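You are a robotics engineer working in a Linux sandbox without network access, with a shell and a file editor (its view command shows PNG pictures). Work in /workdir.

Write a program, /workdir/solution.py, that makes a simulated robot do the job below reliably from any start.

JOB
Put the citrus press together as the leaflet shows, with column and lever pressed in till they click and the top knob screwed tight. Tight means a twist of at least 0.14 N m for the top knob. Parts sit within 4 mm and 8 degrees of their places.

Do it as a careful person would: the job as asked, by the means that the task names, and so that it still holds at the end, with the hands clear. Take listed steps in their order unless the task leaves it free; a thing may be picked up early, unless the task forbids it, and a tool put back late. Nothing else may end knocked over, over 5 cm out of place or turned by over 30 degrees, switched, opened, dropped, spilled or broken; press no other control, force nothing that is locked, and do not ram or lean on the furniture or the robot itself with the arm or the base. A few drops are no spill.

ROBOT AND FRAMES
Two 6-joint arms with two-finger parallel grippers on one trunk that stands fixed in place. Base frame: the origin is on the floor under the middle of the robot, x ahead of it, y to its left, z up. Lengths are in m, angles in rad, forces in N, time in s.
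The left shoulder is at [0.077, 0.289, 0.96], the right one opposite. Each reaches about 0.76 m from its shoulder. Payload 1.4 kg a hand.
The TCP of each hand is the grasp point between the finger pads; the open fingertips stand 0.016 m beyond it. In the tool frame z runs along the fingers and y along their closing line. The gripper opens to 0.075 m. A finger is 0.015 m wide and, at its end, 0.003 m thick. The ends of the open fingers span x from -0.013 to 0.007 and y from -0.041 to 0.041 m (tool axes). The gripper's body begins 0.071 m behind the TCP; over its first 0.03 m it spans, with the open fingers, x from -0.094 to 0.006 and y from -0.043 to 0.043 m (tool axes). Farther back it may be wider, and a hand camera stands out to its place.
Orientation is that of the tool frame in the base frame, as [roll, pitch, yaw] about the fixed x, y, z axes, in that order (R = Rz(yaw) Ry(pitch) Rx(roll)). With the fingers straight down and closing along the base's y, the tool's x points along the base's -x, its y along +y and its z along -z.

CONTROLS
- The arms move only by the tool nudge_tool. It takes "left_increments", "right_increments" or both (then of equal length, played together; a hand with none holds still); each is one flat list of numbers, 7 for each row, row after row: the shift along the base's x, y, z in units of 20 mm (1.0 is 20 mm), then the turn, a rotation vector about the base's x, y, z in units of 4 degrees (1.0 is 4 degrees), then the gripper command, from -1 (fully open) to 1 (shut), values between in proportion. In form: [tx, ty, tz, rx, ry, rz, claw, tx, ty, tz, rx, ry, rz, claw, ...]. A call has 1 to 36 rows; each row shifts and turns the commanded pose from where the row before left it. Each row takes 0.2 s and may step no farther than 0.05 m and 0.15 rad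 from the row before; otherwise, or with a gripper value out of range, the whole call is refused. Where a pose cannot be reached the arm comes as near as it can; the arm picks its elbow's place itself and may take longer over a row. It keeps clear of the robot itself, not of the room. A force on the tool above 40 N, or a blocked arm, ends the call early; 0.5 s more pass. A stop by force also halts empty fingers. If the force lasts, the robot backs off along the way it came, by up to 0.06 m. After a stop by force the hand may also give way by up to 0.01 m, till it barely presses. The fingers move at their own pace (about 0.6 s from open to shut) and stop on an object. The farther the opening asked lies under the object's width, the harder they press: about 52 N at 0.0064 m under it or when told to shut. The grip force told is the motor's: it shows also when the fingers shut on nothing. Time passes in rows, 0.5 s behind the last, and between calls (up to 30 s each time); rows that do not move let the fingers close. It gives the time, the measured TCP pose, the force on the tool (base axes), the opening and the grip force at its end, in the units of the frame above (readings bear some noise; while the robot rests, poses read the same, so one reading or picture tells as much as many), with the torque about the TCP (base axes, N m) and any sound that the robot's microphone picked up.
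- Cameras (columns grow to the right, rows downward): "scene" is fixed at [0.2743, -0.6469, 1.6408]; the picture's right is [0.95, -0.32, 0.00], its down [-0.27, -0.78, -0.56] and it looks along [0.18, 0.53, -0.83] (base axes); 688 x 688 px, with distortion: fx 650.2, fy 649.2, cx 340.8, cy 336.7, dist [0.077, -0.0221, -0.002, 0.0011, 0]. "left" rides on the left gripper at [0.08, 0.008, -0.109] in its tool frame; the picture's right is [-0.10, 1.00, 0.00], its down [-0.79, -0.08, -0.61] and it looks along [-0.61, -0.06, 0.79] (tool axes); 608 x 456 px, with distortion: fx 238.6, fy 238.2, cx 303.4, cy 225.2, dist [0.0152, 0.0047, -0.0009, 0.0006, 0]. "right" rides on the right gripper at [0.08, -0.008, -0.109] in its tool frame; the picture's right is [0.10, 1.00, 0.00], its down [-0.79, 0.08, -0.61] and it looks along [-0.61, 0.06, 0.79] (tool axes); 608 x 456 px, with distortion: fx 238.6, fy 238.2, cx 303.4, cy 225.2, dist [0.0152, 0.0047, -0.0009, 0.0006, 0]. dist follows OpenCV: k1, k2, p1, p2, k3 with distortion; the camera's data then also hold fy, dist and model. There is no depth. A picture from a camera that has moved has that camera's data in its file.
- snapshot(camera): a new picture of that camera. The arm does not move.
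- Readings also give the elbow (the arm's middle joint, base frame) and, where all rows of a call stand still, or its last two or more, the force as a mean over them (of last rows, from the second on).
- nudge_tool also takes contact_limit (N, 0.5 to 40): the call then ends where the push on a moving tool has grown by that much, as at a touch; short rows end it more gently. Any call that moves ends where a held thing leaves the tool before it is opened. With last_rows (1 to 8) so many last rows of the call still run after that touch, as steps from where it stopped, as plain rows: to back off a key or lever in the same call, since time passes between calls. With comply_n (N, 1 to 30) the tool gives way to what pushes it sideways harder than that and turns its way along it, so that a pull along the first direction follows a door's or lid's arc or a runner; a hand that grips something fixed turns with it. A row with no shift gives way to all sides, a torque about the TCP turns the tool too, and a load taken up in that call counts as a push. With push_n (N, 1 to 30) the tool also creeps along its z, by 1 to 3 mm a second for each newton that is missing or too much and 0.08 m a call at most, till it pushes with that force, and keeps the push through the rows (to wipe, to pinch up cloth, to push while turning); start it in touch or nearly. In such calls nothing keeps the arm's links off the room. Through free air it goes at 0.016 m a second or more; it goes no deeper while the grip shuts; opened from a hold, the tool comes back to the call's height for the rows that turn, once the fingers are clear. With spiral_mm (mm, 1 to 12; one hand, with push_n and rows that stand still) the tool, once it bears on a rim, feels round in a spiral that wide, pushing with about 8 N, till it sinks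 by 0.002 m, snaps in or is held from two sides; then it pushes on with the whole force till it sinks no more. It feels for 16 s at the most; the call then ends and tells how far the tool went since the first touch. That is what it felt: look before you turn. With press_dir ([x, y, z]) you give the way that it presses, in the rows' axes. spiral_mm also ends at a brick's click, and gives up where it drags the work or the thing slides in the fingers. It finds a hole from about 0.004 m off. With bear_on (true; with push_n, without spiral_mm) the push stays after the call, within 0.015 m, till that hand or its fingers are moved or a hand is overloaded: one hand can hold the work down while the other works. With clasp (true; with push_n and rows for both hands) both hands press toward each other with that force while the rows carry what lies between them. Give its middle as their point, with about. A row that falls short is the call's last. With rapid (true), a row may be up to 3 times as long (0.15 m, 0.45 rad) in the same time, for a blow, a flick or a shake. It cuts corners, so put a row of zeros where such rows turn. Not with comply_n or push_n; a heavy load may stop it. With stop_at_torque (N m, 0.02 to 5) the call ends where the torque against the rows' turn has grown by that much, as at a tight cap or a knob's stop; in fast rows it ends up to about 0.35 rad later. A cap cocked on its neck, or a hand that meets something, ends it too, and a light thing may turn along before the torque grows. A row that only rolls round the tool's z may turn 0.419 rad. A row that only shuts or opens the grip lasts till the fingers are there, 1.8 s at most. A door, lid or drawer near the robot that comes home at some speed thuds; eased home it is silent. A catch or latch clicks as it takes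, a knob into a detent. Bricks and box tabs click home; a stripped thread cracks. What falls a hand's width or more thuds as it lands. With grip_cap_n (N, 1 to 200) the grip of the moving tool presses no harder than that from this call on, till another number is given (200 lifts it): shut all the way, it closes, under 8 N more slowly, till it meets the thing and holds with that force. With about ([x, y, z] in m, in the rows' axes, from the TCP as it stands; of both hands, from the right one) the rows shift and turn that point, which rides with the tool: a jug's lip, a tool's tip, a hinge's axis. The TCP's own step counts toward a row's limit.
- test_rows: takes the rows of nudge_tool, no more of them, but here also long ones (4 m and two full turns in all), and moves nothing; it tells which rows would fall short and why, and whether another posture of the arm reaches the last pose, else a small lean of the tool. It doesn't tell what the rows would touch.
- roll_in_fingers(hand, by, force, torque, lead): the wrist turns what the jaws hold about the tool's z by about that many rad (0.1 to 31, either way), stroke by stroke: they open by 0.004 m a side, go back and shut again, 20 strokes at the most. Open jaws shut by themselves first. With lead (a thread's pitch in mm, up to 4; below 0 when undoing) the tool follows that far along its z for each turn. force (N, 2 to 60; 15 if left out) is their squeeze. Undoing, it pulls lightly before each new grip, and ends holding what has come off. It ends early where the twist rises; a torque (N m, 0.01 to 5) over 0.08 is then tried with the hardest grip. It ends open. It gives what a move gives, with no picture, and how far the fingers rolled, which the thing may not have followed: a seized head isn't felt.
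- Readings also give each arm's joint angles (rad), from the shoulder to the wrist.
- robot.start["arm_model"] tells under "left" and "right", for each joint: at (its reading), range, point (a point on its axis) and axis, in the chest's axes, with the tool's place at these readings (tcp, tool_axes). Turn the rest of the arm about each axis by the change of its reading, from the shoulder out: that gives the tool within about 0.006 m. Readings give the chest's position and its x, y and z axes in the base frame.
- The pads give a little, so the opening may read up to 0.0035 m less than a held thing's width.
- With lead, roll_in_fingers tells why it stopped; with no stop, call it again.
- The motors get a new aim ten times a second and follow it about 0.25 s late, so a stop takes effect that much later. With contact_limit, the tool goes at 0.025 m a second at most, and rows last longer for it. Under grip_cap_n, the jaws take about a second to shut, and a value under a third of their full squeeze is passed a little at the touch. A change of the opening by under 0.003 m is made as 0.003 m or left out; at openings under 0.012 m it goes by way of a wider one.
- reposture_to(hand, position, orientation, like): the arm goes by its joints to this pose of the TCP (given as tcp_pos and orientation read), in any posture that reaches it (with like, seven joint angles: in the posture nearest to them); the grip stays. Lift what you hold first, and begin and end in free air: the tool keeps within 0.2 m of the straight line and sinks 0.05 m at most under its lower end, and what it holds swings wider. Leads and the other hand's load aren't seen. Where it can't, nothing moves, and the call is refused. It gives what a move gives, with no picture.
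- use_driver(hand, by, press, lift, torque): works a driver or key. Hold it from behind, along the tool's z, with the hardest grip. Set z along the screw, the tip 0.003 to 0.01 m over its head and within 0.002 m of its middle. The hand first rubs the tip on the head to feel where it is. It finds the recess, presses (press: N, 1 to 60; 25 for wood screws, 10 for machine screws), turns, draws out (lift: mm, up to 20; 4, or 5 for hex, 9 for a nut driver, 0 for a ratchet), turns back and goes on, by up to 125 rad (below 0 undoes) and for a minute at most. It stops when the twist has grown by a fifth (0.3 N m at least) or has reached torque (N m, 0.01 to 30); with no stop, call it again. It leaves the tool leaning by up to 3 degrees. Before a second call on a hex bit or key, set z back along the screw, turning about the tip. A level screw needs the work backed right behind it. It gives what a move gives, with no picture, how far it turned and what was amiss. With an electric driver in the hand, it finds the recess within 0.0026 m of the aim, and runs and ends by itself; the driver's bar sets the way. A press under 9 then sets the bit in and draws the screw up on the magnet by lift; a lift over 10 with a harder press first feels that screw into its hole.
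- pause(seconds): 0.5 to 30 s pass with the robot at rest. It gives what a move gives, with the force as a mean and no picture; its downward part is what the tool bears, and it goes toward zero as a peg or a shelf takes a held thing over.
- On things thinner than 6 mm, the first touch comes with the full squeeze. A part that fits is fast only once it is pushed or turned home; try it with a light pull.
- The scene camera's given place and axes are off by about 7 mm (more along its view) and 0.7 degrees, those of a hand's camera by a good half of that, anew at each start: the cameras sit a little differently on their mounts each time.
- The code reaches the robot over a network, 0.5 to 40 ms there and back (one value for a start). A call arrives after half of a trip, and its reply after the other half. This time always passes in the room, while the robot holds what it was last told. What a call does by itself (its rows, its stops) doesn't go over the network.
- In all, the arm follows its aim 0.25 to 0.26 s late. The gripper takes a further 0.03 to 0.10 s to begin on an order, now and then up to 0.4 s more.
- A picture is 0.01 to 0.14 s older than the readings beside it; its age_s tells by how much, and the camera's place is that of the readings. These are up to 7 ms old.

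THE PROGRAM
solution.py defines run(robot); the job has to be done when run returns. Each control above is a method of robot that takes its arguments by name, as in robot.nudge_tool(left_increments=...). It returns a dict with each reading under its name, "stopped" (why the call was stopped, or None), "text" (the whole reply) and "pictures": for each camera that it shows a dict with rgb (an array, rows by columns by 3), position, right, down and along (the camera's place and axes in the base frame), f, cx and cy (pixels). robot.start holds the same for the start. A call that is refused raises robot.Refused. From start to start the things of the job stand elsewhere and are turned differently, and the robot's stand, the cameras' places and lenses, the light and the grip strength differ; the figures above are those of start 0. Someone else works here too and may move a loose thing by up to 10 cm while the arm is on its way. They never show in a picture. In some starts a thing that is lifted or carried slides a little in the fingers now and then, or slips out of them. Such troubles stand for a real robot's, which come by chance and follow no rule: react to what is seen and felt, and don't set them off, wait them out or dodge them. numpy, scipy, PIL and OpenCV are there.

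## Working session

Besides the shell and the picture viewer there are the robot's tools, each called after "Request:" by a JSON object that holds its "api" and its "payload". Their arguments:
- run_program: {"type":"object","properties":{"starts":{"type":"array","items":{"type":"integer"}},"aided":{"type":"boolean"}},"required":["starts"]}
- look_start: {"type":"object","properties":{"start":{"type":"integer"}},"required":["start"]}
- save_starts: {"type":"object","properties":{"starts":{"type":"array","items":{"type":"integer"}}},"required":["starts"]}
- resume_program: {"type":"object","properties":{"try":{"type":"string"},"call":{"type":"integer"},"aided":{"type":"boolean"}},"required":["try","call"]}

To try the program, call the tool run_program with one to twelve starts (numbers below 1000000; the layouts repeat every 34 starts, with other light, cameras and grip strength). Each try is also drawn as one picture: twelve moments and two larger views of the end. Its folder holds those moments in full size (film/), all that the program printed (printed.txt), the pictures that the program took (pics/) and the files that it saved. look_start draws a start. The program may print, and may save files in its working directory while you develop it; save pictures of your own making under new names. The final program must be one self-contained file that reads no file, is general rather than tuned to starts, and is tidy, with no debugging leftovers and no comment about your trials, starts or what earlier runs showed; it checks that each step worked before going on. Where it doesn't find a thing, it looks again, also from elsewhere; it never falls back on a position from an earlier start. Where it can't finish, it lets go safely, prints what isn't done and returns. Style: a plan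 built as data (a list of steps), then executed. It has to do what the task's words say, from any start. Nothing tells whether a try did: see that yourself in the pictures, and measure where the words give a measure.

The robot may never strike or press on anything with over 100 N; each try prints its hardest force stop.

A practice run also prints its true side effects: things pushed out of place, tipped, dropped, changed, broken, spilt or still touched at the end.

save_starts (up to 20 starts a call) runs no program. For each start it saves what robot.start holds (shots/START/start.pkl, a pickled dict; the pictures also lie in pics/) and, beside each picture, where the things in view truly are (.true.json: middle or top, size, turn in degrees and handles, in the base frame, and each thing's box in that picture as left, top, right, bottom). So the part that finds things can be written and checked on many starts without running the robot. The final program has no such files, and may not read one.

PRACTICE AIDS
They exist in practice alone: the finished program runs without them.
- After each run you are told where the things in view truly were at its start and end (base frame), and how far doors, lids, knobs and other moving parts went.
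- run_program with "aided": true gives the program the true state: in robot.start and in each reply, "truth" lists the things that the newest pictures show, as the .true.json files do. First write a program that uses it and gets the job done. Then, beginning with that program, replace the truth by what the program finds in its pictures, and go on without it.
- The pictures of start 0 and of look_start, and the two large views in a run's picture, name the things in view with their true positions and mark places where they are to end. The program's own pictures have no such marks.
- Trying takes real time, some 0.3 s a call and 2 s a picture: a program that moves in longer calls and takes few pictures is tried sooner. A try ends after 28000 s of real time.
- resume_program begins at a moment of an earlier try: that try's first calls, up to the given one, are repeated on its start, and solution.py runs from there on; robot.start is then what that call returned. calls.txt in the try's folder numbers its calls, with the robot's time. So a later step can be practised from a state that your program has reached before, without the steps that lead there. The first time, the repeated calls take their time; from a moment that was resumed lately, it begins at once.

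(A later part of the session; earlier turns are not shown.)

```bash
cd /workdir && sed -n 700,1170p solution.py
```

```text
        tools, costs = [], []
        for azimuth, tilt in itertools.product((0, np.pi), np.arange(-180, 180, 5) * DEG):
            axes = aimed(azimuth, tilt)
            x, z = np.moveaxis((patch - spots[:, None]) @ axes[::2, ::2], 2, 0)
            touch = (z < 14) & (z > -11) & (x < 5.3) & (x > next(finger_outline(z)) + 2)
            count = touch.sum(1) + 1e-9
            middle = touch @ patch / count[:, None]
            scatter = np.einsum("sp,pi,pj->sij", touch, patch, patch) / count[:, None, None] - middle[:, None] * middle[..., None]
            narrow, wide = np.maximum(np.linalg.eigvalsh(scatter).T, 1e-6)
            cost = (2 + 0.15 * part.mass * np.linalg.norm(middle - weight_at, axis=1)) / np.sqrt(narrow + wide) + self.cost
            fit = np.flatnonzero((narrow + wide > 2.5) & (cost < 3))
            cost += 0.7 * (self.across > 0) * ramp(-np.sqrt(narrow), -3, -0.8)
            poses = np.tile(pose(axes=axes), (len(fit), 1, 1))
            poses[:, ::2, 3] = spots[fit] * MM
            poses = self.frame @ poses
            free = np.ones(len(fit), bool)
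            for extra, margin in ((0.012, 0.002), (0.005, 0.0002)):
                balls, _ = gripper_balls(round(self.width + extra, 4), True)
                free[free] = part.solid.distance(placed(poses[free], balls)).min(1, initial=1) > margin
            if free.any():
                best = np.unique((cost[fit][free, None] + spots[fit][free] @ np.transpose(pulls)).argmin(0))
                tools.append(poses[free][best])
                costs.append(cost[fit][free][best])
        return np.vstack(tools), np.concatenate(costs)


UPRIGHT, LYING = np.eye(4), rot_y(-np.pi / 2)


class Part:
    def __init__(self, name, lofts, seat=None, pinches=(), turns=1, mass=0.05, balance=None, rest=UPRIGHT,
                 drawn=None, tint=GREY, steel=None, crisp=0.72, phases=1, headings=(0, 360), reversible=False, halfway=None, **looks):
        self.name, self.lofts, self.pinches, self.turns, self.mass = name, lofts, pinches, turns, mass
        self.mesh, self.tint, self.steel = Mesh(*(drawn or lofts), **looks), tint, steel
        self.crisp, self.phases = crisp, [rot_z(k * 2 * np.pi / phases) for k in range(phases)]
        self.headings = np.array(headings) * DEG
        self.seat = seat and shift(*np.array(seat) * MM)
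        self.balance = self.mesh.centre if balance is None else np.array(balance) * MM
        ways_up = [UPRIGHT, shift(z=2 * self.mesh.centre[2]) @ rot_x(np.pi)][:1 + reversible]
        self.alike = np.array([way @ rot_z(k * 2 * np.pi / turns) for way in ways_up for k in range(turns)])
        self.rest, self.halfway = self.grounded(rest), halfway and self.grounded(rot_x(halfway * DEG))

    def grounded(self, T):
        return shift(z=-carry(T, self.mesh.points)[:, 2].min()) @ T

    @cached_property
    def falls(self):
        """All the poses in which the part can come to rest, its usual one first."""
        downs, heights, poses = self.wrapping[:, :3], -self.wrapping @ np.r_[self.balance, 1], [self.rest]
        for down, height in sorted(zip(downs, heights), key=lambda face: face[1]):
            if (height < heights[downs @ down > np.cos(35 * DEG)].min() + 1e-4 and height < 0.035
                    and all((self.alike[:, :3, :3] @ down @ -T[2, :3]).max() < np.cos(25 * DEG) for T in poses)):
                poses.append(self.grounded(pose(axes=Rotation.align_vectors([-UP], [down])[0].as_matrix())))
        return poses

    def stages(self, lies):
        """Poses to lay the part in if one grasp can't turn it all the way; a round one only when it is overturned."""
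        if self.halfway is not None and lies[2, 2] < self.halfway[2, 2] - 0.4:
            return [self.halfway]
        return self.falls[1:] if self.turns <= 4 else []

    def lies_flat(self, T):
        """Whether the pose is that of the usual rest on the table."""
        return np.allclose(T[2], self.rest[2] + (0, 0, 0, TABLE_TOP), atol=1e-4)

    @cached_property
    def solid(self):
        return Solid(self.lofts, cell=max(1.0, self.mesh.radius / 0.08 if self.mesh.radius > 0.11 else 0))

    def layer(self, distance):
        """Points about 8 mm apart, that far off the part's surface."""
        shell = np.argwhere(abs(self.solid.grid - distance) < 0.7 * self.solid.cell) * self.solid.cell + self.solid.low
        return shell[np.unique(np.round(shell / 0.008), axis=0, return_index=True)[1]]

    @cached_property
    def hull(self):
        return self.layer(0.0)

    @cached_property
    def halo(self):
        """Points around the part, but for those in a round part's hollow."""
        points = self.layer(0.008 if self.mesh.radius < 0.2 else 0.014)
        return points[(points @ self.wrapping[:, :3].T + self.wrapping[:, 3]).max(1) > 0.004] if self.turns > 4 else points

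    @cached_property
    def wrapping(self):
        """The planes of the convex hull."""
        return ConvexHull(np.vstack([ring for rings in self.lofts for ring in rings]) * MM).equations

    def tints(self, points):
        return np.where(self.steel(*(points / MM).T), GREY, self.tint) if self.steel else np.full(len(points), self.tint)

    @cached_property
    def grasps(self):
        tools, costs = zip(*(pinch.grasps(self) for pinch in self.pinches))
        widths = np.repeat([pinch.width for pinch in self.pinches], [len(c) for c in costs])
        needed = (np.vstack(tools)[:, 2, 2] < 0.05) | (len(self.alike) == self.turns)
        return np.vstack(tools)[needed], np.concatenate(costs)[needed], widths[needed]


def base_lofts():
    plate = [ring * np.c_[1 - 0.00136 * (ring[:, 1] + 55), np.ones((len(ring), 2))]
             for ring in bevelled(59.9, 95, 30.4, 0, 17.9, 2.8, y=-55, facets=6, foot=6.4)]
    return [capped(plate), sleeve(20.3, 10.5, 0.8, 17.91, 45, 2.2, foot=0),
            lathe([(30.2, 17.91), (33, 17.91), (33, 22), (30.2, 22), (30.2, 17.91)], y=-80)]


def ring_lofts():
    return [sleeve(19, 10.5, 3, 0, 27, 3), lathe([(34.2, 0), (40.9, 0), (40.9, 19.7), (34.2, 19.7), (34.2, 0)], y=-80),
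            capped(bevelled(7.8, 14, 1, 0.1, 20.7, 1, y=-29, foot=0))]


def head_lofts():
    dome = [(0, 0), (35, 0), (35, 11), (28.2, 22.5), (23.2, 32.8), (13.9, 39), (0, 41)]
    hub = [(0, 11.9), (10.7, 11.9), (10.7, 33.9), (5.7, 33.9), (5.7, 13), (0, 13)]
    return [sleeve(20, 10.5, 3, 0, 45, 3.2, half_y=22), capped(bevelled(7.9, 17.6, 2, 14.7, 35.4, 2, y=-32.6)),
            lathe(dome, y=-80), lathe(hub, x=38, facets=24), capped(bevelled(15.5, 10.9, 1, 0.2, 11.9, 1, x=33.5))]


def column_lofts():
    sections = ((8, 0), (10, 3), (10, 112), (9.78, 114), (9.78, 180), (10, 182), (10, 201), (8.1, 204))
    return [capped([oblong(half, half, 0, z, facets=1) for half, z in sections]),
            lathe([(0, 204.01), (3.7, 204.01), (3.7, 216), (0, 216)], facets=16)]


def funnel_lofts(ledge):
    return [lathe([(13.8, 0), (14.4, 0), (14.4, 7.9), (32.6, 15.7), (39.4, 27), (39.4, 42), (38.4, 42), (38.4, ledge),
                   (31.9, ledge), (31.9, 16.7), (13.8, 8.3), (13.8, 0)])]


def leaflet_lofts(depth):
    return [capped([oblong(210, depth / 2, 0, 0, y=depth / 2 - 96.5, facets=1), oblong(210, 0.5, 0, 265, y=40, facets=1)])]


PARTS = {part.name: part for part in [
    Part("base", base_lofts(), (0, 0, 0), [Pinch(40.6, (24, 42), 17, turn=turn) for turn in (0, 90)], mass=0, tint=ORANGE),
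    Part("column", column_lofts(), (0, 0, 18), [Pinch(20, (70, 135), 9), Pinch(20, (20, 190), 9, cost=0.5)],
         turns=4, mass=0.23, rest=LYING, grain=4, fold=0.9),
    Part("cup", [lathe([(0, 0), (27.9, 0), (27.8, 52), (27, 52), (27, 1.6), (0, 1.6)])], (0, -80, 18),
         [Pinch(56, (16, 51))], turns=24, mass=0.12, halfway=90),
    Part("spacer", [sleeve(15, 10.5, 2, 0, 40, 2)], (0, 0, 45), [Pinch(30, (2, 38), 12.5)], turns=4, mass=0.12,
         tint=BLACK, reversible=True),
    Part("ring arm", ring_lofts(), (0, 0, 85),
         [Pinch(38, (3, 24), 16)] + [Pinch(7, (2, 19), at=(37.5 * np.sin(a * DEG), -80 - 37.5 * np.cos(a * DEG)),
                                           turn=a + 90, cost=1.1) for a in (-120, -90, -45, 0, 45, 90, 120)],
         mass=0.25, balance=(0, -40, 11), tint=ORANGE),
    Part("funnel", funnel_lofts(31.3), (0, -80, 78), [Pinch(2, (32, 42), at=(38.9, 0))], turns=24, drawn=funnel_lofts(29.3),
         halfway=75),
    Part("strainer", [lathe([(0, 0), (35.5, 0), (35.5, 2.5), (25, 2.5), (24.6, 13), (21.5, 25), (11.7, 36), (0, 42)])],
         (0, -80, 108), [Pinch(49, (4, 17))], turns=24, halfway=45),
    Part("spring", [lathe([(15.5, 0), (18, 0), (18, 48), (15.5, 48), (15.5, 0)])], (0, 0, 112), [Pinch(36, (2, 46))], turns=24,
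         drawn=[wire(16.65, 0.85, *coil) for coil in ((6.5, 2.2, 47.2), (1, 1.21, 1.21), (1, 46.79, 46.79))],
         crisp=0.5, phases=5, reversible=True),
    Part("head", head_lofts(), (0, 0, 160),
         [Pinch(40, (3, 42), 19), Pinch(44, (3, 42), 17, turn=90), Pinch(16, (16, 33), 14, at=(0, -35))],
         mass=0.35, balance=(4, -40, 20), crisp=0.6, tint=ORANGE, steel=lambda x, y, z: (y < -50) | ((x > 24) & (z > 12))),
    Part("buffer", [sleeve(17.1, 10.5, 3.4, 0, 16, 3)], (0, 0, 205), [Pinch(34, (2.5, 13.5), 13.5)], turns=4, tint=RED,
         reversible=True),
    Part("knob", [lathe([(4.3, 0), (11.9, 0), (11.9, 8.5), (18.3, 8.5), (18.3, 20.4), (15.5, 24), (0, 24), (0, 14), (4.3, 14),
                         (4.3, 0)])], (0, 0, 222), [Pinch(36, (9, 21))], turns=24, tint=BLACK, crisp=0.6, halfway=90),
    Part("lever", [lathe([(0, 0), (4.6, 0), (4.6, 69.7), (9.1, 69.7), (10.9, 74.3), (10.9, 136), (7.4, 142), (0, 142)], facets=24)],
         (38, 0, 173), [Pinch(21.8, (75, 120)), Pinch(9.6, (40, 68), cost=0.3)], turns=36, mass=0.1, rest=LYING,
         tint=BLACK, steel=lambda x, y, z: z < 70),
    Part("leaflet", leaflet_lofts(193), drawn=leaflet_lofts(1), tint=PAPER, headings=(-126, -54), grain=3),
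]}


# ---------------------------------------------------------------- what the robot believes

class ArmModel:
    """Where the tool truly is for given joint readings: joint offsets, sag, and offsets of shoulder and tool."""

    OFFSET, SAG, FOOT, TOOL, WANDER = (slice(6 * k, 6 * k + 6) for k in range(5))
    EXPECTED = np.r_[np.zeros(6), 0, 0.001, 0.0006, 0.007, 0.007, 0, np.zeros(18)]
    DOUBT = np.r_[np.array([1, 1.2, 1.2, 3, 2.5, 3]) * DEG, 1e-6, 0.001, 0.001, 0.003, 0.004, 1e-6,
                  np.array([7, 7, 7]) * MM, np.array([0.5, 0.5, 0.5]) * DEG,
                  np.array([1, 1, 1]) * MM, np.array([0.25, 0.25, 0.25]) * DEG,
                  np.array([0.6, 0.6, 0.6]) * MM, np.array([0.16, 0.16, 0.16]) * DEG]

    def __init__(self, hand):
        self.hand, self.errors, self.q = hand, self.EXPECTED.copy(), None
        self.mass = self.load = 0.0
        self.wobble = 0.5

    def ends(self):
        foot = shift(*SHOULDER[self.hand])
        return nudged(foot, self.errors[self.FOOT]) @ inv(foot), nudged(np.eye(4), self.errors[self.TOOL] + self.errors[self.WANDER])

    def bent(self, q):
        return self.errors[self.OFFSET] + self.errors[self.SAG] * holding_torques(self.hand, q, self.load)

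    def tool(self, q):
        foot, tip = self.ends()
        return foot @ forward(self.hand, q + self.bent(q)) @ tip

    def joints(self, tool):
        foot, tip = self.ends()
        q = backward(self.hand, inv(foot) @ tool @ inv(tip))
        return q - self.bent(q - self.errors[self.OFFSET])

    def drawn_in(self, tool):
        """The tool pose, or one a few mm nearer if the arm is too short for it."""
        inward = unit((SHOULDER[self.hand] - tool[:3, 3]) * (1, 1, 0))
        tools = np.array([shift(*inward * way) @ tool for way in np.linspace(0, 0.005, 6)])
        return tools[np.argmax(np.r_[self.joints(tools[:-1])[:, 2] > JOINT_LOW[2] + 0.02, True])]

    def slopes(self):
        """How the tool's twist depends on the errors, in the present posture."""
        tool, joints = self.tool(self.q), jacobian(self.hand, self.q + self.bent(self.q))
        axes = np.kron(np.eye(2), tool[:3, :3])
        return np.hstack([joints, joints * holding_torques(self.hand, self.q, self.load),
                          lever_arm(tool[:3, 3] - SHOULDER[self.hand]), axes, axes])


def resting_doubt(name, place, turn):
    """The doubt of a thing that lies on the table; the lever rocks on its thick end."""
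    return spread_of((place, place, 1.0), (2, 2, turn)) if name == "lever" else spread_of((place, place, 0.15), (0.1, 0.1, turn))


class Belief:
    """One Kalman filter over the arms' errors and the poses of cameras and parts, each relative to what carries it."""

    def __init__(self):
        self.arms = {hand: ArmModel(hand) for hand in HANDS}
        self.index = {hand: slice(30 * k, 30 * k + 30) for k, hand in enumerate(HANDS)}
        names = ["left camera", "right camera", "scene camera", *PARTS]
        self.index.update({name: slice(60 + 6 * k, 66 + 6 * k) for k, name in enumerate(names)})
        self.doubt = np.diag(np.r_[ArmModel.DOUBT, ArmModel.DOUBT, np.ones(6 * len(names))] ** 2)
        self.local, self.carrier = {}, {}

    def put(self, name, local, doubt, carrier=None):
        at = self.index[name]
        self.doubt[at], self.doubt[:, at] = 0, 0
        self.doubt[at, at] = doubt
        self.local[name], self.carrier[name] = local, carrier

    def forget(self, name):
        self.local.pop(name, None)
        self.carrier.pop(name, None)

    def loosen(self, name, doubt):
        """Admit that the thing may have shifted; the doubt is given in the base's axes."""
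        axes = np.kron(np.eye(2), self.pose(self.carrier[name])[:3, :3])
        self.doubt[self.index[name], self.index[name]] += axes.T @ doubt @ axes

    def unsettle(self, hand, doubt):
        """Admit that the tool may be farther off its readings in this posture than it is on the whole."""
        at = np.arange(len(self.doubt))[self.index[hand]][ArmModel.WANDER]
        self.doubt[np.ix_(at, at)] += doubt

    def parts(self, carrier="any"):
        return [name for name in self.local if name in PARTS and carrier in ("any", self.carrier[name])]

    def pose(self, name):
        if name is None:
            return np.eye(4)
        if name in HANDS:
            return self.arms[name].tool(self.arms[name].q)
        return self.pose(self.carrier[name]) @ self.local[name]

    def on_table(self, name):
        return self.carrier[name] is None and carry(self.pose(name), PARTS[name].hull)[:, 2].min() < TABLE_TOP + 0.008

    def slopes(self, name, point):
        """How the twist of the thing about the point depends on the filter's state."""
        out = np.zeros((6, len(self.doubt)))
        while name is not None:
            own = (self.arms[name].slopes() if name in HANDS else
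                   np.kron(np.eye(2), self.pose(self.carrier[name])[:3, :3]))
            out[:, self.index[name]] = lever_arm(point - self.pose(name)[:3, 3]) @ own
            name = self.carrier.get(name)
        return out

    def between(self, name, other, point=None):
        """Slopes and doubt of the thing's twist as seen from the other."""
        point = self.pose(name)[:3, 3] if point is None else point
        slopes = self.slopes(name, point) - self.slopes(other, point)
        return slopes, slopes @ self.doubt @ slopes.T + spread_of(0.01, 0.002)

    def hand_over(self, name, carrier):
        """From now on the thing rides on the carrier (None: the table)."""
        slopes, _ = self.between(name, carrier)
        change = np.eye(len(self.doubt))
        change[self.index[name]] = np.kron(np.eye(2), self.pose(carrier)[:3, :3].T) @ slopes
        self.doubt = change @ self.doubt @ change.T
        self.local[name], self.carrier[name] = inv(self.pose(carrier)) @ self.pose(name), carrier

    def moved(self, hand, q):
        arm = self.arms[hand]
        kept = 1.0 if arm.q is None else np.exp(-np.linalg.norm(q - arm.q) / 1.2)
        at = np.arange(len(self.doubt))[self.index[hand]][arm.WANDER]
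        self.doubt[at] *= kept
        self.doubt[:, at] *= kept
        self.doubt[at, at] += (1 - kept ** 2) * (arm.DOUBT[arm.WANDER] * np.interp(q[2], (0.55, 1.0), (2, 1))) ** 2
        arm.errors[arm.WANDER] *= kept
        arm.q = q

    def learn(self, slopes, doubt, twist, left):
        """Take in that a twist of the given doubt has turned out as told, with so much doubt left."""
        gain = self.doubt @ slopes.T @ np.linalg.inv(doubt)
        self.doubt = self.doubt - gain @ (doubt - left) @ gain.T
        self.doubt = (self.doubt + self.doubt.T) / 2
        step = gain @ twist
        for hand, arm in self.arms.items():
            arm.errors += step[self.index[hand]]
        for name in self.local:
            self.local[name] = nudged(self.local[name], step[self.index[name]])

    def pin(self, name, other, T, noise):
        """Take in that the thing stands at T, in the base frame, to within the noise."""
        slopes, doubt = self.between(name, other)
        gain = doubt @ np.linalg.inv(doubt + noise)
        self.learn(slopes, doubt, gain @ twist_between(self.pose(name), T), doubt - gain @ doubt)

    def in_fingers(self, name, shifts, turns):
        """A doubt of a held part that is given about the TCP and in the tool's axes."""
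        tool = self.pose(self.carrier[name])
        change = lever_arm(self.pose(name)[:3, 3] - tool[:3, 3]) @ np.kron(np.eye(2), tool[:3, :3])
        return change @ spread_of(shifts, turns) @ change.T

    def slid(self, name, way):
        """The doubt of a held part that may have slid so many mm between the pads."""
        wobble = self.arms[self.carrier[name]].wobble * np.sqrt(way / 6)
        return self.in_fingers(name, (way, 0.1, way), (wobble, way / 0.6, wobble))

    def sight(self, view, name, need=0.33):
        """Fit one part in a picture and, if it is there, learn from it. It may have slid in the fingers or on the table."""
        part, camera, held = PARTS[name], view.camera + " camera", self.carrier[name] in HANDS
        view.pose = self.pose(camera)
        covers = [(PARTS[other].mesh, self.pose(other)) for other in self.parts() if other != name]
        slopes, doubt = self.between(name, camera)
        fit = Fit(view, part.mesh, self.pose(name), doubt, covers)
        own, poor = self.carrier[name] == view.camera, fit.support < 0.7 * part.crisp
        if fit.seen > 40 and (own or (poor and (held or self.on_table(name)))):
            slack = self.slid(name, 6) if held else resting_doubt(name, 9, 7)
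            slid = Fit(view, part.mesh, self.pose(name), doubt + slack, covers)
            gain = -0.03 if fit.surprise > 4 else 0.07 if own else 0.1 if held else 0.18
            if slid.seen > 40 and slid.support > max(0.72 * part.crisp, fit.support + gain):
                self.loosen(name, slack)
                fit, (slopes, doubt) = slid, self.between(name, camera)
        fit.good = fit.support > need and fit.surprise < 5.5
        if fit.good:
            self.learn(slopes, doubt, fit.twist, fit.left)
        return fit


# ---------------------------------------------------------------- free space

SLAB = np.array([(-0.13, -0.45, 0.838), (0.154, 0.45, 0.896)])
MAST = np.array([(-0.09, -0.04, 0.89), (0.0, 0.04, 1.9)])
WORK_SPACE = np.array([(-0.4, -0.9, TABLE_TOP), (0.95, 0.9, 2.0)])
TALLEST_PART, NEAR_HALF = 0.06, 0.55
NEXT_TABLE = np.array([(0.1, 0.5, 0.0), (1.5, 1.5, 1.02)])
TRUNK = Mesh(*(capped([oblong(*(box[1] - box[0])[:2] / 2 / MM + 6, 0, z / MM, *box.mean(0)[:2] / MM, facets=1)
                       for z in np.linspace(*box[:, 2], 5)]) for box in (SLAB, MAST)))


def box_distance(box, points):
    return np.linalg.norm(np.maximum(np.maximum(box[0] - points, points - box[1]), 0), axis=-1)


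def arm_balls(belief, hand, opening, loaded=True):
    """Coarse balls over a whole arm, and what it holds."""
    arm = belief.arms[hand]
    centres, radii = link_balls(hand, arm.q + arm.bent(arm.q))
    wide = opening / 2
    own = [(-0.003, s * wide, 0.002, 0.017) for s in (-1, 1)] + [(-0.018, s * (wide + 0.004), -0.028, 0.028) for s in (-1, 1)]
    own += [(x, y, -0.072, 0.037) for x in (-0.02, -0.068) for y in (-0.028, 0.028)]
    own += [(0.089, 0, -0.121, 0.022), (0.055, 0, -0.124, 0.014), (0.025, 0, -0.124, 0.014)]
    centres, radii = [centres, carry(belief.pose(hand), np.array(own)[:, :3])], [radii, np.array(own)[:, 3]]
    for name in belief.parts(hand) if loaded else ():
        points = PARTS[name].hull[::6]
        centres.append(carry(belief.pose(name), points))
        radii.append(np.full(len(points), 0.012))
    return np.vstack(centres), np.concatenate(radii)


class Room:
    """Everything that one arm has to keep clear of."""

    def __init__(self, belief, hand, ignore=(), other_arm=None, coming=()):
        self.arm, self.other_arm = belief.arms[hand], other_arm
        self.things = [(PARTS[name], belief.pose(name)) for name in belief.parts()
                       if name not in ignore and belief.carrier[name] not in HANDS] + list(coming)
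        self.load = [carry(belief.local[name], PARTS[name].hull) for name in belief.parts(hand) if name not in ignore]
        self.space = WORK_SPACE.copy()
        if len(belief.parts()) < len(PARTS):
            self.space[0, 2] += TALLEST_PART
        if "leaflet" not in belief.local:
            self.space[1, 0] = NEAR_HALF

    def to_things(self, points, radii=0.0, horizon=0.05):
        radii = np.broadcast_to(radii, points.shape[:-1])
        out = np.full(radii.shape, horizon)
        for part, T in self.things:
            centre = carry(T, part.mesh.centre)
            near = abs(points[..., 1] - centre[1]) < part.mesh.radius + horizon + radii
            near[near] = abs(points[near] - centre).max(-1) < part.mesh.radius + horizon + radii[near]
            distance = part.solid.distance(carry(inv(T), points[near]))
            out[near] = np.minimum(out[near], np.where(distance < 0, -0.002, distance) - radii[near])
        return out.min(-1)

    def to_walls(self, points, radii):
        inside = np.minimum(points - self.space[0], self.space[1] - points).min(-1)
        return (np.minimum(inside, box_distance(NEXT_TABLE, points)) - radii).min(-1)

    def to_robot(self, points, radii):
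        out = (np.minimum(box_distance(SLAB, points), box_distance(MAST, points)) - radii).min(-1)
        return out if self.other_arm is None else np.minimum(out, self.to_balls(points, radii, *self.other_arm) - 0.02)

    @staticmethod
    def to_balls(points, radii, centres, sizes):
        squares = ((points ** 2).sum(-1)[..., None] + (centres ** 2).sum(-1)[..., None, :]
                   - 2 * points @ np.swapaxes(centres, -1, -2))
        return ((np.sqrt(np.maximum(squares, 0)) - sizes).min(-1) - radii).min(-1)

    def clearance(self, q, opening, fine=False):
        """The least distance of the arm, and its load, from anything, for joint angles of any batch shape."""
        hand, tool = self.arm.hand, self.arm.tool(q)
        links, sizes = link_balls(hand, q + self.arm.bent(q))
        rough, slack = gripper_balls(round(opening, 3), False)
        points, radii = gripper_balls(round(opening, 3), fine)
        points = np.vstack([points, *self.load])
        radii = np.r_[radii, np.zeros(len(points) - len(radii)), sizes[3:] + 0.006]
        points = np.concatenate([placed(tool, points), links[..., 3:, :]], -2)
        outline = np.concatenate([placed(tool, np.vstack([rough, *(load[::3] for load in self.load)])), links[..., 3:, :]], -2)
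        widths = np.r_[slack, np.zeros(outline.shape[-2] - len(slack) - len(sizes[3:])), sizes[3:]]
        as_read = placed(forward(hand, q), rough[:-23])
        foot = np.broadcast_to(SHOULDER[hand] - 0.035 * UP, links[..., :1, :].shape)
        return np.min([self.to_things(points, radii), self.to_walls(points, radii), self.to_robot(outline, widths),
                       box_distance(SLAB, as_read).min(-1) - 0.008,
                       self.to_balls(placed(tool, rough), slack, np.concatenate([foot, links[..., :6, :]], -2), 0.047)], 0)

    def route(self, start, goal, opening, chance, margin=0.022):
        """Joint postures from start to goal whose straight joins are free; None if there is no way."""
        ends = np.array([start, goal])
        at_ends = np.minimum(self.clearance(ends, opening), margin) - 0.004
        tips = self.arm.tool(ends)[:, :3, 3]
        weights = np.array([0.5, 0.5, 0.35, 0.25, 0.22, 0.12])

        def free(a, b):
            q = np.linspace(a, b, 2 + int(abs(b - a) @ weights / 0.015))
            tip = self.arm.tool(q)[:, :3, 3]
            wanted = np.minimum(margin, (at_ends + 0.25 * np.linalg.norm(tip[:, None] - tips, axis=2)).min(1))
            return bool((self.clearance(q, opening) > wanted).all())

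        def shortened(path):
            short = [0]
            while short[-1] < len(path) - 1:
                short.append(next(k for k in range(len(path) - 1, short[-1], -1)
                                  if k == short[-1] + 1 or free(path[short[-1]], path[k])))
            return [path[k] for k in short]

        if free(start, goal):
            return [start, goal]
        trees = [[[start]], [[goal]]]
        for attempt in range(700):
            grown, other = trees[attempt % 2], trees[1 - attempt % 2]
            width = min(0.15 + attempt / 250, 1.0)
            lifted = start + chance.uniform() * (goal - start) - np.array([0, 0.8, 0.3, 0, 0, 0]) * width * chance.uniform()
            aim = np.clip(lifted + width * chance.normal(size=6), JOINT_LOW + 0.06, JOINT_HIGH - 0.06)
            stem = min(grown, key=lambda path: abs(aim - path[-1]) @ weights)
            aim = stem[-1] + (aim - stem[-1]) * min(1, chance.choice((0.06, 0.15, 0.4)) / (abs(aim - stem[-1]) @ weights))
            if free(stem[-1], aim):
                grown.append(stem + [aim])
                for twig in sorted(other, key=lambda path: abs(aim - path[-1]) @ weights + 0.03 * len(path))[:2]:
                    if free(aim, twig[-1]):
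                        path = grown[-1] + twig[::-1]
                        return shortened(path[::-1] if attempt % 2 else path)
        return None
```

```bash
cd /workdir && cat src/g_ways.py
```

```text
# ---------------------------------------------------------------- choosing grasps

PICK_RISE, PICK_GAP, DROP_GAP = 0.05, 0.014, 0.010
SHOVE, SHUT, FAR = 0.06, 0.001, 0.635
SKEWS = np.array([-48, -36, -24, -12, 12, 24, 36, 48]) * DEG


def jaw_gap(width, extra):
    return min(FULL_OPEN, width + extra)


def nearer_first(spot):
    return sorted(HANDS, key=lambda hand: np.linalg.norm(SHOULDER[hand] - spot))


def raised(T, height):
    return shift(z=height) @ T


def askew(tools, angles):
    """Tool poses turned about the upright through the middle of their pads."""
    turn, out = turning(2, angles), tools.copy()
    pads = 0.008 * tools[..., :3, 2]
    out[..., :3, :3] = turn @ tools[..., :3, :3]
    out[..., :3, 3] += pads - (turn @ pads[..., None])[..., 0]
    return out


def tightness(clearance, daring):
    return np.where(clearance > 0.002 - 0.003 * daring, 2 * np.maximum(1 - clearance / 0.014, 0) ** 2, np.inf)


def table_cost(grasps, widths, poses, extra, daring):
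    """For each grasp and each pose of a part: the cost of coming close to the table. Fingers may point no higher than level."""
    levels, back = np.unique(np.round(poses[:, 2], 5), axis=0, return_inverse=True)
    lowest = np.zeros((len(grasps), len(levels)))
    for row, (grasp, width) in enumerate(zip(grasps, widths)):
        points, radii = gripper_balls(round(jaw_gap(width, extra), 3), True)
        lowest[row] = ((levels[:, :3] @ carry(grasp, points).T - radii).min(1) + levels[:, 3]) * (levels @ grasp[:, 2] < 0.1)
    return tightness(lowest - TABLE_TOP, daring)[:, back.ravel()]


class Access:
    """What it costs one hand to go straight down to a part with each of some grasps, for each of some poses of the part.
    With skews, the hand comes turned by each of them as well, and the part is to swing into line as the fingers close.
    The more daring, the less room is asked for, at the joints' stops and round the hand."""

    def __init__(self, room, grasps, widths, poses, rise, extra, daring, spare=0.06, skews=(0.0,)):
        self.room, self.grasps, self.widths, self.extra, self.daring = room, grasps, widths, extra, daring
        self.poses, self.skews = np.tile(poses, (len(skews), 1, 1)), np.repeat(skews, len(poses))
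        self.heights = np.linspace(0, rise, 3 + int(rise / 0.04))
        self.cost = np.full((len(grasps), len(self.poses)), np.inf)
        self.stage = np.zeros(self.cost.shape, np.int8)
        self.low = table_cost(grasps, widths, self.poses, extra, daring)
        able = np.isfinite(self.low)
        for rows, columns in (part.T for part in np.array_split(np.argwhere(able), 1 + able.sum() // 10000)):
            q = self.postures(rows, columns, self.heights[[0, len(self.heights) // 2, -1]])
            room_left = leeway(q).min(1)
            awkward = 3 * np.maximum(0.35 - room_left, 0) + 0.1 * np.nan_to_num(q[:, 0, 4:] ** 2).sum(1)
            awkward += self.low[rows, columns] + 2 * abs(self.skews[columns]) + 0.7 * (self.skews[columns] != 0)
            self.cost[rows, columns] = np.where(room_left > spare - 0.05 * daring, awkward, np.inf)

    def best_column(self, row):
        return np.where(self.stage[row] == 2, self.cost[row], np.inf).argmin()

    def postures(self, rows, columns, heights):
        tools = askew(self.poses[columns] @ self.grasps[rows], self.skews[columns])
        return self.room.arm.joints(tools[:, None] + heights[:, None, None] * np.outer(np.eye(4)[2], np.eye(4)[3]))

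    def firm_up(self, rows, columns):
        """Take these entries one stage further: a rough look at the lowest pose first, then a close one along the way."""
        stages = np.where(np.isfinite(self.cost[rows, columns]), self.stage[rows, columns], 2)
        stages[(stages == 1) & (np.cumsum(stages == 1) > 40)] = 2
        for width, fine in itertools.product(np.unique(self.widths[rows]), (0, 1)):
            chosen = (self.widths[rows] == width) & (stages == fine)
            at = rows[chosen], columns[chosen]
            if chosen.any():
                q = self.postures(*at, self.heights if fine else self.heights[:1])
                price = tightness(self.room.clearance(q, jaw_gap(width, self.extra), bool(fine)).min(1), self.daring)
                self.cost[at] += np.maximum(price - self.low[at], 0) if fine else np.where(np.isinf(price), np.inf, 0)
                self.stage[at] += 1


def cheapest_grasps(price, accesses, count=1):
    """The grasps with the least total cost over the accesses, fully checked, as rows and their totals."""
    for impatience in np.linspace(0, 2, 100) ** 2:
        costs = [access.cost + impatience * (access.stage < 2) for access in accesses]
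        total = price + sum(cost.min(1) for cost in costs)
        rows = np.argsort(total)[:400]
        rows = rows[np.isfinite(total[rows])]
        columns = [cost[rows].argmin(1) for cost in costs]
        checked = np.all([access.stage[rows, at] == 2 for access, at in zip(accesses, columns)], 0)
        if checked[:count].all():
            break
        for access, at in zip(accesses, columns):
            access.firm_up(rows, at)
    return rows[checked][:count], total[rows[checked][:count]]


@dataclass
class Leg:
    """One carry. The grasp is the tool's pose in the part's frame turned by `variant`, and so is the goal."""
    hand: str
    grasp: np.ndarray
    width: float
    variant: np.ndarray
    goal: np.ndarray
    cost: float
    final: bool
    skew: float = 0.0


class Ways:
    """The ways to get one part to its seat: at once, or by way of a free spot on the table. What is `coming` will stand in
    the way by the time the part goes onto its seat."""

    def __init__(self, belief, name, seat, rise, area, held=None, shunned=(), coming=(), daring=0):
        self.belief, self.part, self.seat, self.area, self.coming = belief, PARTS[name], seat, area, coming
        self.rise, self.held, self.lies, self.daring = rise, held, belief.pose(name), daring
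        self.grasps, price, self.widths = self.part.grasps
        self.price = price + sum(0.5 * (self.widths == leg.width) * (abs(self.grasps - leg.grasp).max((1, 2)) < 0.3)
                                 for leg in shunned)
        self.in_hand = held and inv(belief.local[name] @ held.variant)

    def room(self, hand, later=False, gone=()):
        return Room(self.belief, hand, [self.part.name, *gone], coming=self.coming if later else ())

    def picks(self, later=False):
        gone = [part.name for part, _ in self.coming if later]
        return [Access(self.room(hand, later, gone), self.grasps, self.widths, self.lies @ self.part.alike, PICK_RISE, PICK_GAP,
                       self.daring - later) for hand in HANDS]

    def skewed_picks(self):
        if self.part.turns > 4 and abs(self.lies[2, 2]) > 0.9:
            return []
        return [Access(Room(self.belief, hand), self.grasps, self.widths, self.lies @ self.part.alike, PICK_RISE, FULL_OPEN,
                       self.daring, 0.02, SKEWS) for hand in HANDS]

    @cached_property
    def sources(self):
        return [] if self.held else self.picks()

    @cached_property
    def sinks(self):
        return [Access(self.room(hand, True), self.grasps, self.widths, self.seat @ self.part.alike, self.rise, DROP_GAP,
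                       self.daring) for hand in HANDS]

    def least_cost(self, accesses):
        return min((cost for access in accesses for cost in cheapest_grasps(self.price, [access])[1]), default=np.inf)

    def gets_cut_off(self):
        """Whether the part will be out of reach, or nearly, once that which is coming stands there."""
        later = self.least_cost(self.picks(True))
        return later > 2.5 and min(self.least_cost(self.sources) + 0.7, 9) < later

    def best(self, direct=True):
        """The cheapest first leg; the more roundabout ways are thought of only while there is no good one."""
        options = [lambda: direct and self.direct(), lambda: self.by_table(self.sources, self.part.rest)]
        if not self.held:
            options.append(lambda: self.by_table(self.skewed_picks(), self.part.rest))
        options += [lambda rest=rest: self.by_table(self.sources, rest) for rest in self.part.stages(self.lies)]
        legs = []
        for rank, option in enumerate(options):
            if min((leg.cost for leg in legs), default=np.inf) > 3 + rank:
                legs += filter(None, [option()])
        return min(legs, key=lambda leg: leg.cost, default=None)

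    def leg(self, source, row, goal, cost, final):
        if self.held:
            return Leg(self.held.hand, self.in_hand, self.held.width, self.held.variant, goal, cost, final)
        column = source.best_column(row)
        return Leg(source.room.arm.hand, self.grasps[row], self.widths[row], self.part.alike[column % len(self.part.alike)],
                   goal, cost, final, source.skews[column])

    def held_access(self, poses, rise, spare):
        return Access(self.room(self.held.hand), self.in_hand[None], np.array([self.held.width]), poses, rise, DROP_GAP,
                      self.daring, spare)

    def direct(self):
        if self.held:
            sink = self.held_access(self.seat @ self.part.alike, self.rise, 0.02)
            options = [(None, sink, cheapest_grasps(np.zeros(1), [sink]))]
        else:
            options = [(*ends, cheapest_grasps(self.price, ends)) for ends in zip(self.sources, self.sinks)]
        legs = [self.leg(source, row, sink.poses[sink.best_column(row)], cost, True)
                for source, sink, found in options for row, cost in zip(*found)]
        return min(legs, key=lambda leg: leg.cost, default=None)

    def spots(self, rest, count=260):
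        """Poses in which the part can rest clear of all else, each in several like variants, and a cost for each."""
        chance, room = np.random.default_rng(2), self.room("left", True)
        low, high = self.area.min(0), self.area.max(0)
        outline = carry(rest, self.part.hull[::3])
        middle = shift(*-carry(rest, self.part.balance)[:2])
        spots, costs = [], []
        for _ in range(12 * count):
            spot = shift(*chance.uniform(low, high), TABLE_TOP) @ rot_z(chance.uniform(-np.pi, np.pi)) @ middle
            points = carry(spot, outline)
            if all(cv2.pointPolygonTest(self.area, tuple(p), False) > 0 for p in points[::5, :2]):
                free = room.to_things(points)
                if free > 0.02:
                    spots.append(spot @ rest)
                    costs.append(25 * (0.05 - free))
            if len(spots) == count:
                break
        variants = self.part.alike[::max(1, self.part.turns // 12)]
        return np.reshape(spots, (-1, 1, 4, 4)) @ variants, np.array(costs)

    def by_table(self, sources, rest):
        spots, crowding = self.spots(rest)
        if not len(spots):
            return None
        poses = spots.reshape(-1, 4, 4)

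        def onward(end, later, rise, extra):
            low = table_cost(self.grasps, self.widths, spots[0], extra, self.daring).min(1)
            rows, price = cheapest_grasps(self.price + low, [end], 120)
            room = self.room(end.room.arm.hand, later)
            return end, rows, price - low[rows], Access(room, self.grasps[rows], self.widths[rows], poses, rise, extra, self.daring)

        firsts = ([(None, [0], np.zeros(1), self.held_access(raised(poses, 0.003), 0.04, 0.06))] if self.held else
                  [onward(source, False, 0.04, DROP_GAP) for source in sources])
        seconds = [onward(sink, True, PICK_RISE, PICK_GAP) for sink in self.sinks]
        sides = [[option for option in side if len(option[1])] for side in (firsts, seconds)]
        if not all(sides):
            return None
        for impatience in np.linspace(0, 2, 80) ** 2:
            tables = [np.vstack([price[:, None] + access.cost + impatience * (2 - access.stage) / 2 for _, _, price, access in side])
                      for side in sides]
            tables = [table.reshape(len(table), len(spots), -1) for table in tables]
            total = crowding + sum(table.min((0, 2)) for table in tables)
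            ranked = np.argsort(total)[:60]
            ranked = ranked[np.isfinite(total[ranked])]
            if not len(ranked):
                return None
            sure, chosen = True, []
            for side, table in zip(sides, tables):
                lines, variant = np.divmod(table[:, ranked].transpose(1, 0, 2).reshape(len(ranked), -1).argmin(1), spots.shape[1])
                columns = ranked * spots.shape[1] + variant
                for end, rows, _, access in side:
                    mine = (lines >= 0) & (lines < len(rows))
                    if mine[0]:
                        sure &= access.stage[lines[0], columns[0]] == 2
                        chosen.append((end, rows[lines[0]], poses[columns[0]]))
                    access.firm_up(lines[mine], columns[mine])
                    lines = lines - len(rows)
            if sure:
                return self.leg(*chosen[0], total[ranked[0]] + 1, False)
        return None


def best_shove(belief, name, area, chance):
    """How to push a part to where it lies freer and farther inside the area: the hand, and the tool's first and last pose."""
    lies, others = belief.pose(name), Room(belief, "left", [name])
    points, middle, options = carry(lies, PARTS[name].hull), carry(lies, PARTS[name].balance), []
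    outward = (middle - SHOULDER[nearer_first(middle)[0]]) * (1, 1, 0)
    for way in turning(2, np.arange(12) * np.pi / 6)[:, 0]:
        now, halfway, then = (others.to_things(points + way * run) for run in (0, SHOVE / 2, SHOVE))
        inward = np.diff([cv2.pointPolygonTest(area, tuple((middle + way * run)[:2]), True) for run in (0, SHOVE)])[0]
        if min(halfway, then) >= min(now, 0.005) and (np.linalg.norm(outward) < FAR or way @ unit(outward) < -0.3):
            options.append((then + 0.5 * inward + chance.uniform(0, 0.008), way))
    turn, tilt, roll, back, high = np.array(list(itertools.product(
        np.arange(-60, 61, 20) * DEG, np.array([0, 15, 30, 40, 50, 55, 60, 65]) * DEG, np.arange(-90, 91, 45) * DEG,
        (0.003, 0.008, 0.014, 0.022), (0.3, 0.5, 0.7)))).T
    for (_, way), hand in itertools.product(sorted(options, key=lambda option: -option[0])[:5], nearer_first(middle)):
        section = points[abs(np.cross(way, points - middle)[:, 2]) < 0.009]
        tips = middle + way * (((section - middle) @ way).min() - back)[:, None]
        tips[:, 2] = TABLE_TOP + high * min(section[:, 2].max() - TABLE_TOP, 0.03)
        tools = np.tile(np.eye(4), (len(tips), 1, 1))
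        tools[:, :3, :3] = aimed(np.arctan2(*(middle - SHOULDER[hand])[1::-1]) + turn, tilt) @ turning(2, roll)
        tools[:, :3, 3] = tips - 0.016 * tools[:, :3, 2]
        stations = [shift(*move) @ tools for move in (PICK_RISE * UP, 0.02 * UP, 0.006 * UP, way * SHOVE / 2, way * SHOVE)]
        q = belief.arms[hand].joints(np.stack(stations, 1))
        able = np.flatnonzero(leeway(q).min(1) > 0.06)
        clear = np.minimum(Room(belief, hand).clearance(q[able, :3], SHUT, True).min(1),
                           Room(belief, hand, [name]).clearance(q[able, 3:], SHUT, True).min(1))
        cost = tightness(clear, 0.5) + 1.5 * high[able] + 20 * back[able] + 3 * np.maximum(0.25 - leeway(q[able]).min(1), 0)
        cost += chance.uniform(0, 0.3, len(cost))
        if np.isfinite(cost).any():
            return hand, tools[able[cost.argmin()]], stations[-1][able[cost.argmin()]]
    return None


@dataclass
class Sweep:
    """A grasp of an upright round part, and the headings between which the hand can swing it."""
    hand: str
    grasp: np.ndarray
    width: float
    first: float
    last: float

    def tool(self, place, angle):
        return pose(place) @ rot_z(angle) @ self.grasp


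def widest_sweep(belief, name, seat):
    """The best way to turn a part clockwise, stroke by stroke, till it is down on its seat; None if there is none."""
    pace, options = 7.5 * DEG, []
    headings = np.array([pose(seat[:3, 3]) @ rot_z(k * pace) for k in range(48)])
    for hand in HANDS:
        room = Room(belief, hand, [name])
        for grasp, price, width in zip(*PARTS[name].grasps):
            q = room.arm.joints(headings @ grasp)
            able = (leeway(q) > 0.13) & (abs(q[:, 4]) < 1.15) & (grasp[2, 2] < -0.1)
            tips = carry(grasp, gripper_balls(round(width, 3), True)[0])[:, 2].min()
            if price < 1.8 and tips > 0.003 and able.sum() > 2:
                able[able] = room.clearance(q[able], jaw_gap(width, PICK_GAP)) > 0.004
                runs = ndimage.label(np.r_[able, able])[0]
                run = np.flatnonzero(runs == np.bincount(runs[runs > 0], minlength=2).argmax())[:40]
                if able.sum() > 2 and len(run) > 2:
                    merit = np.log(len(run)) - 0.5 * price + 100 * min(tips, 0.006)
                    options.append((merit, Sweep(hand, grasp, width, run[-1] * pace, run[0] * pace)))
    return max(options, key=lambda option: option[0], default=(0, None))[1]
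```

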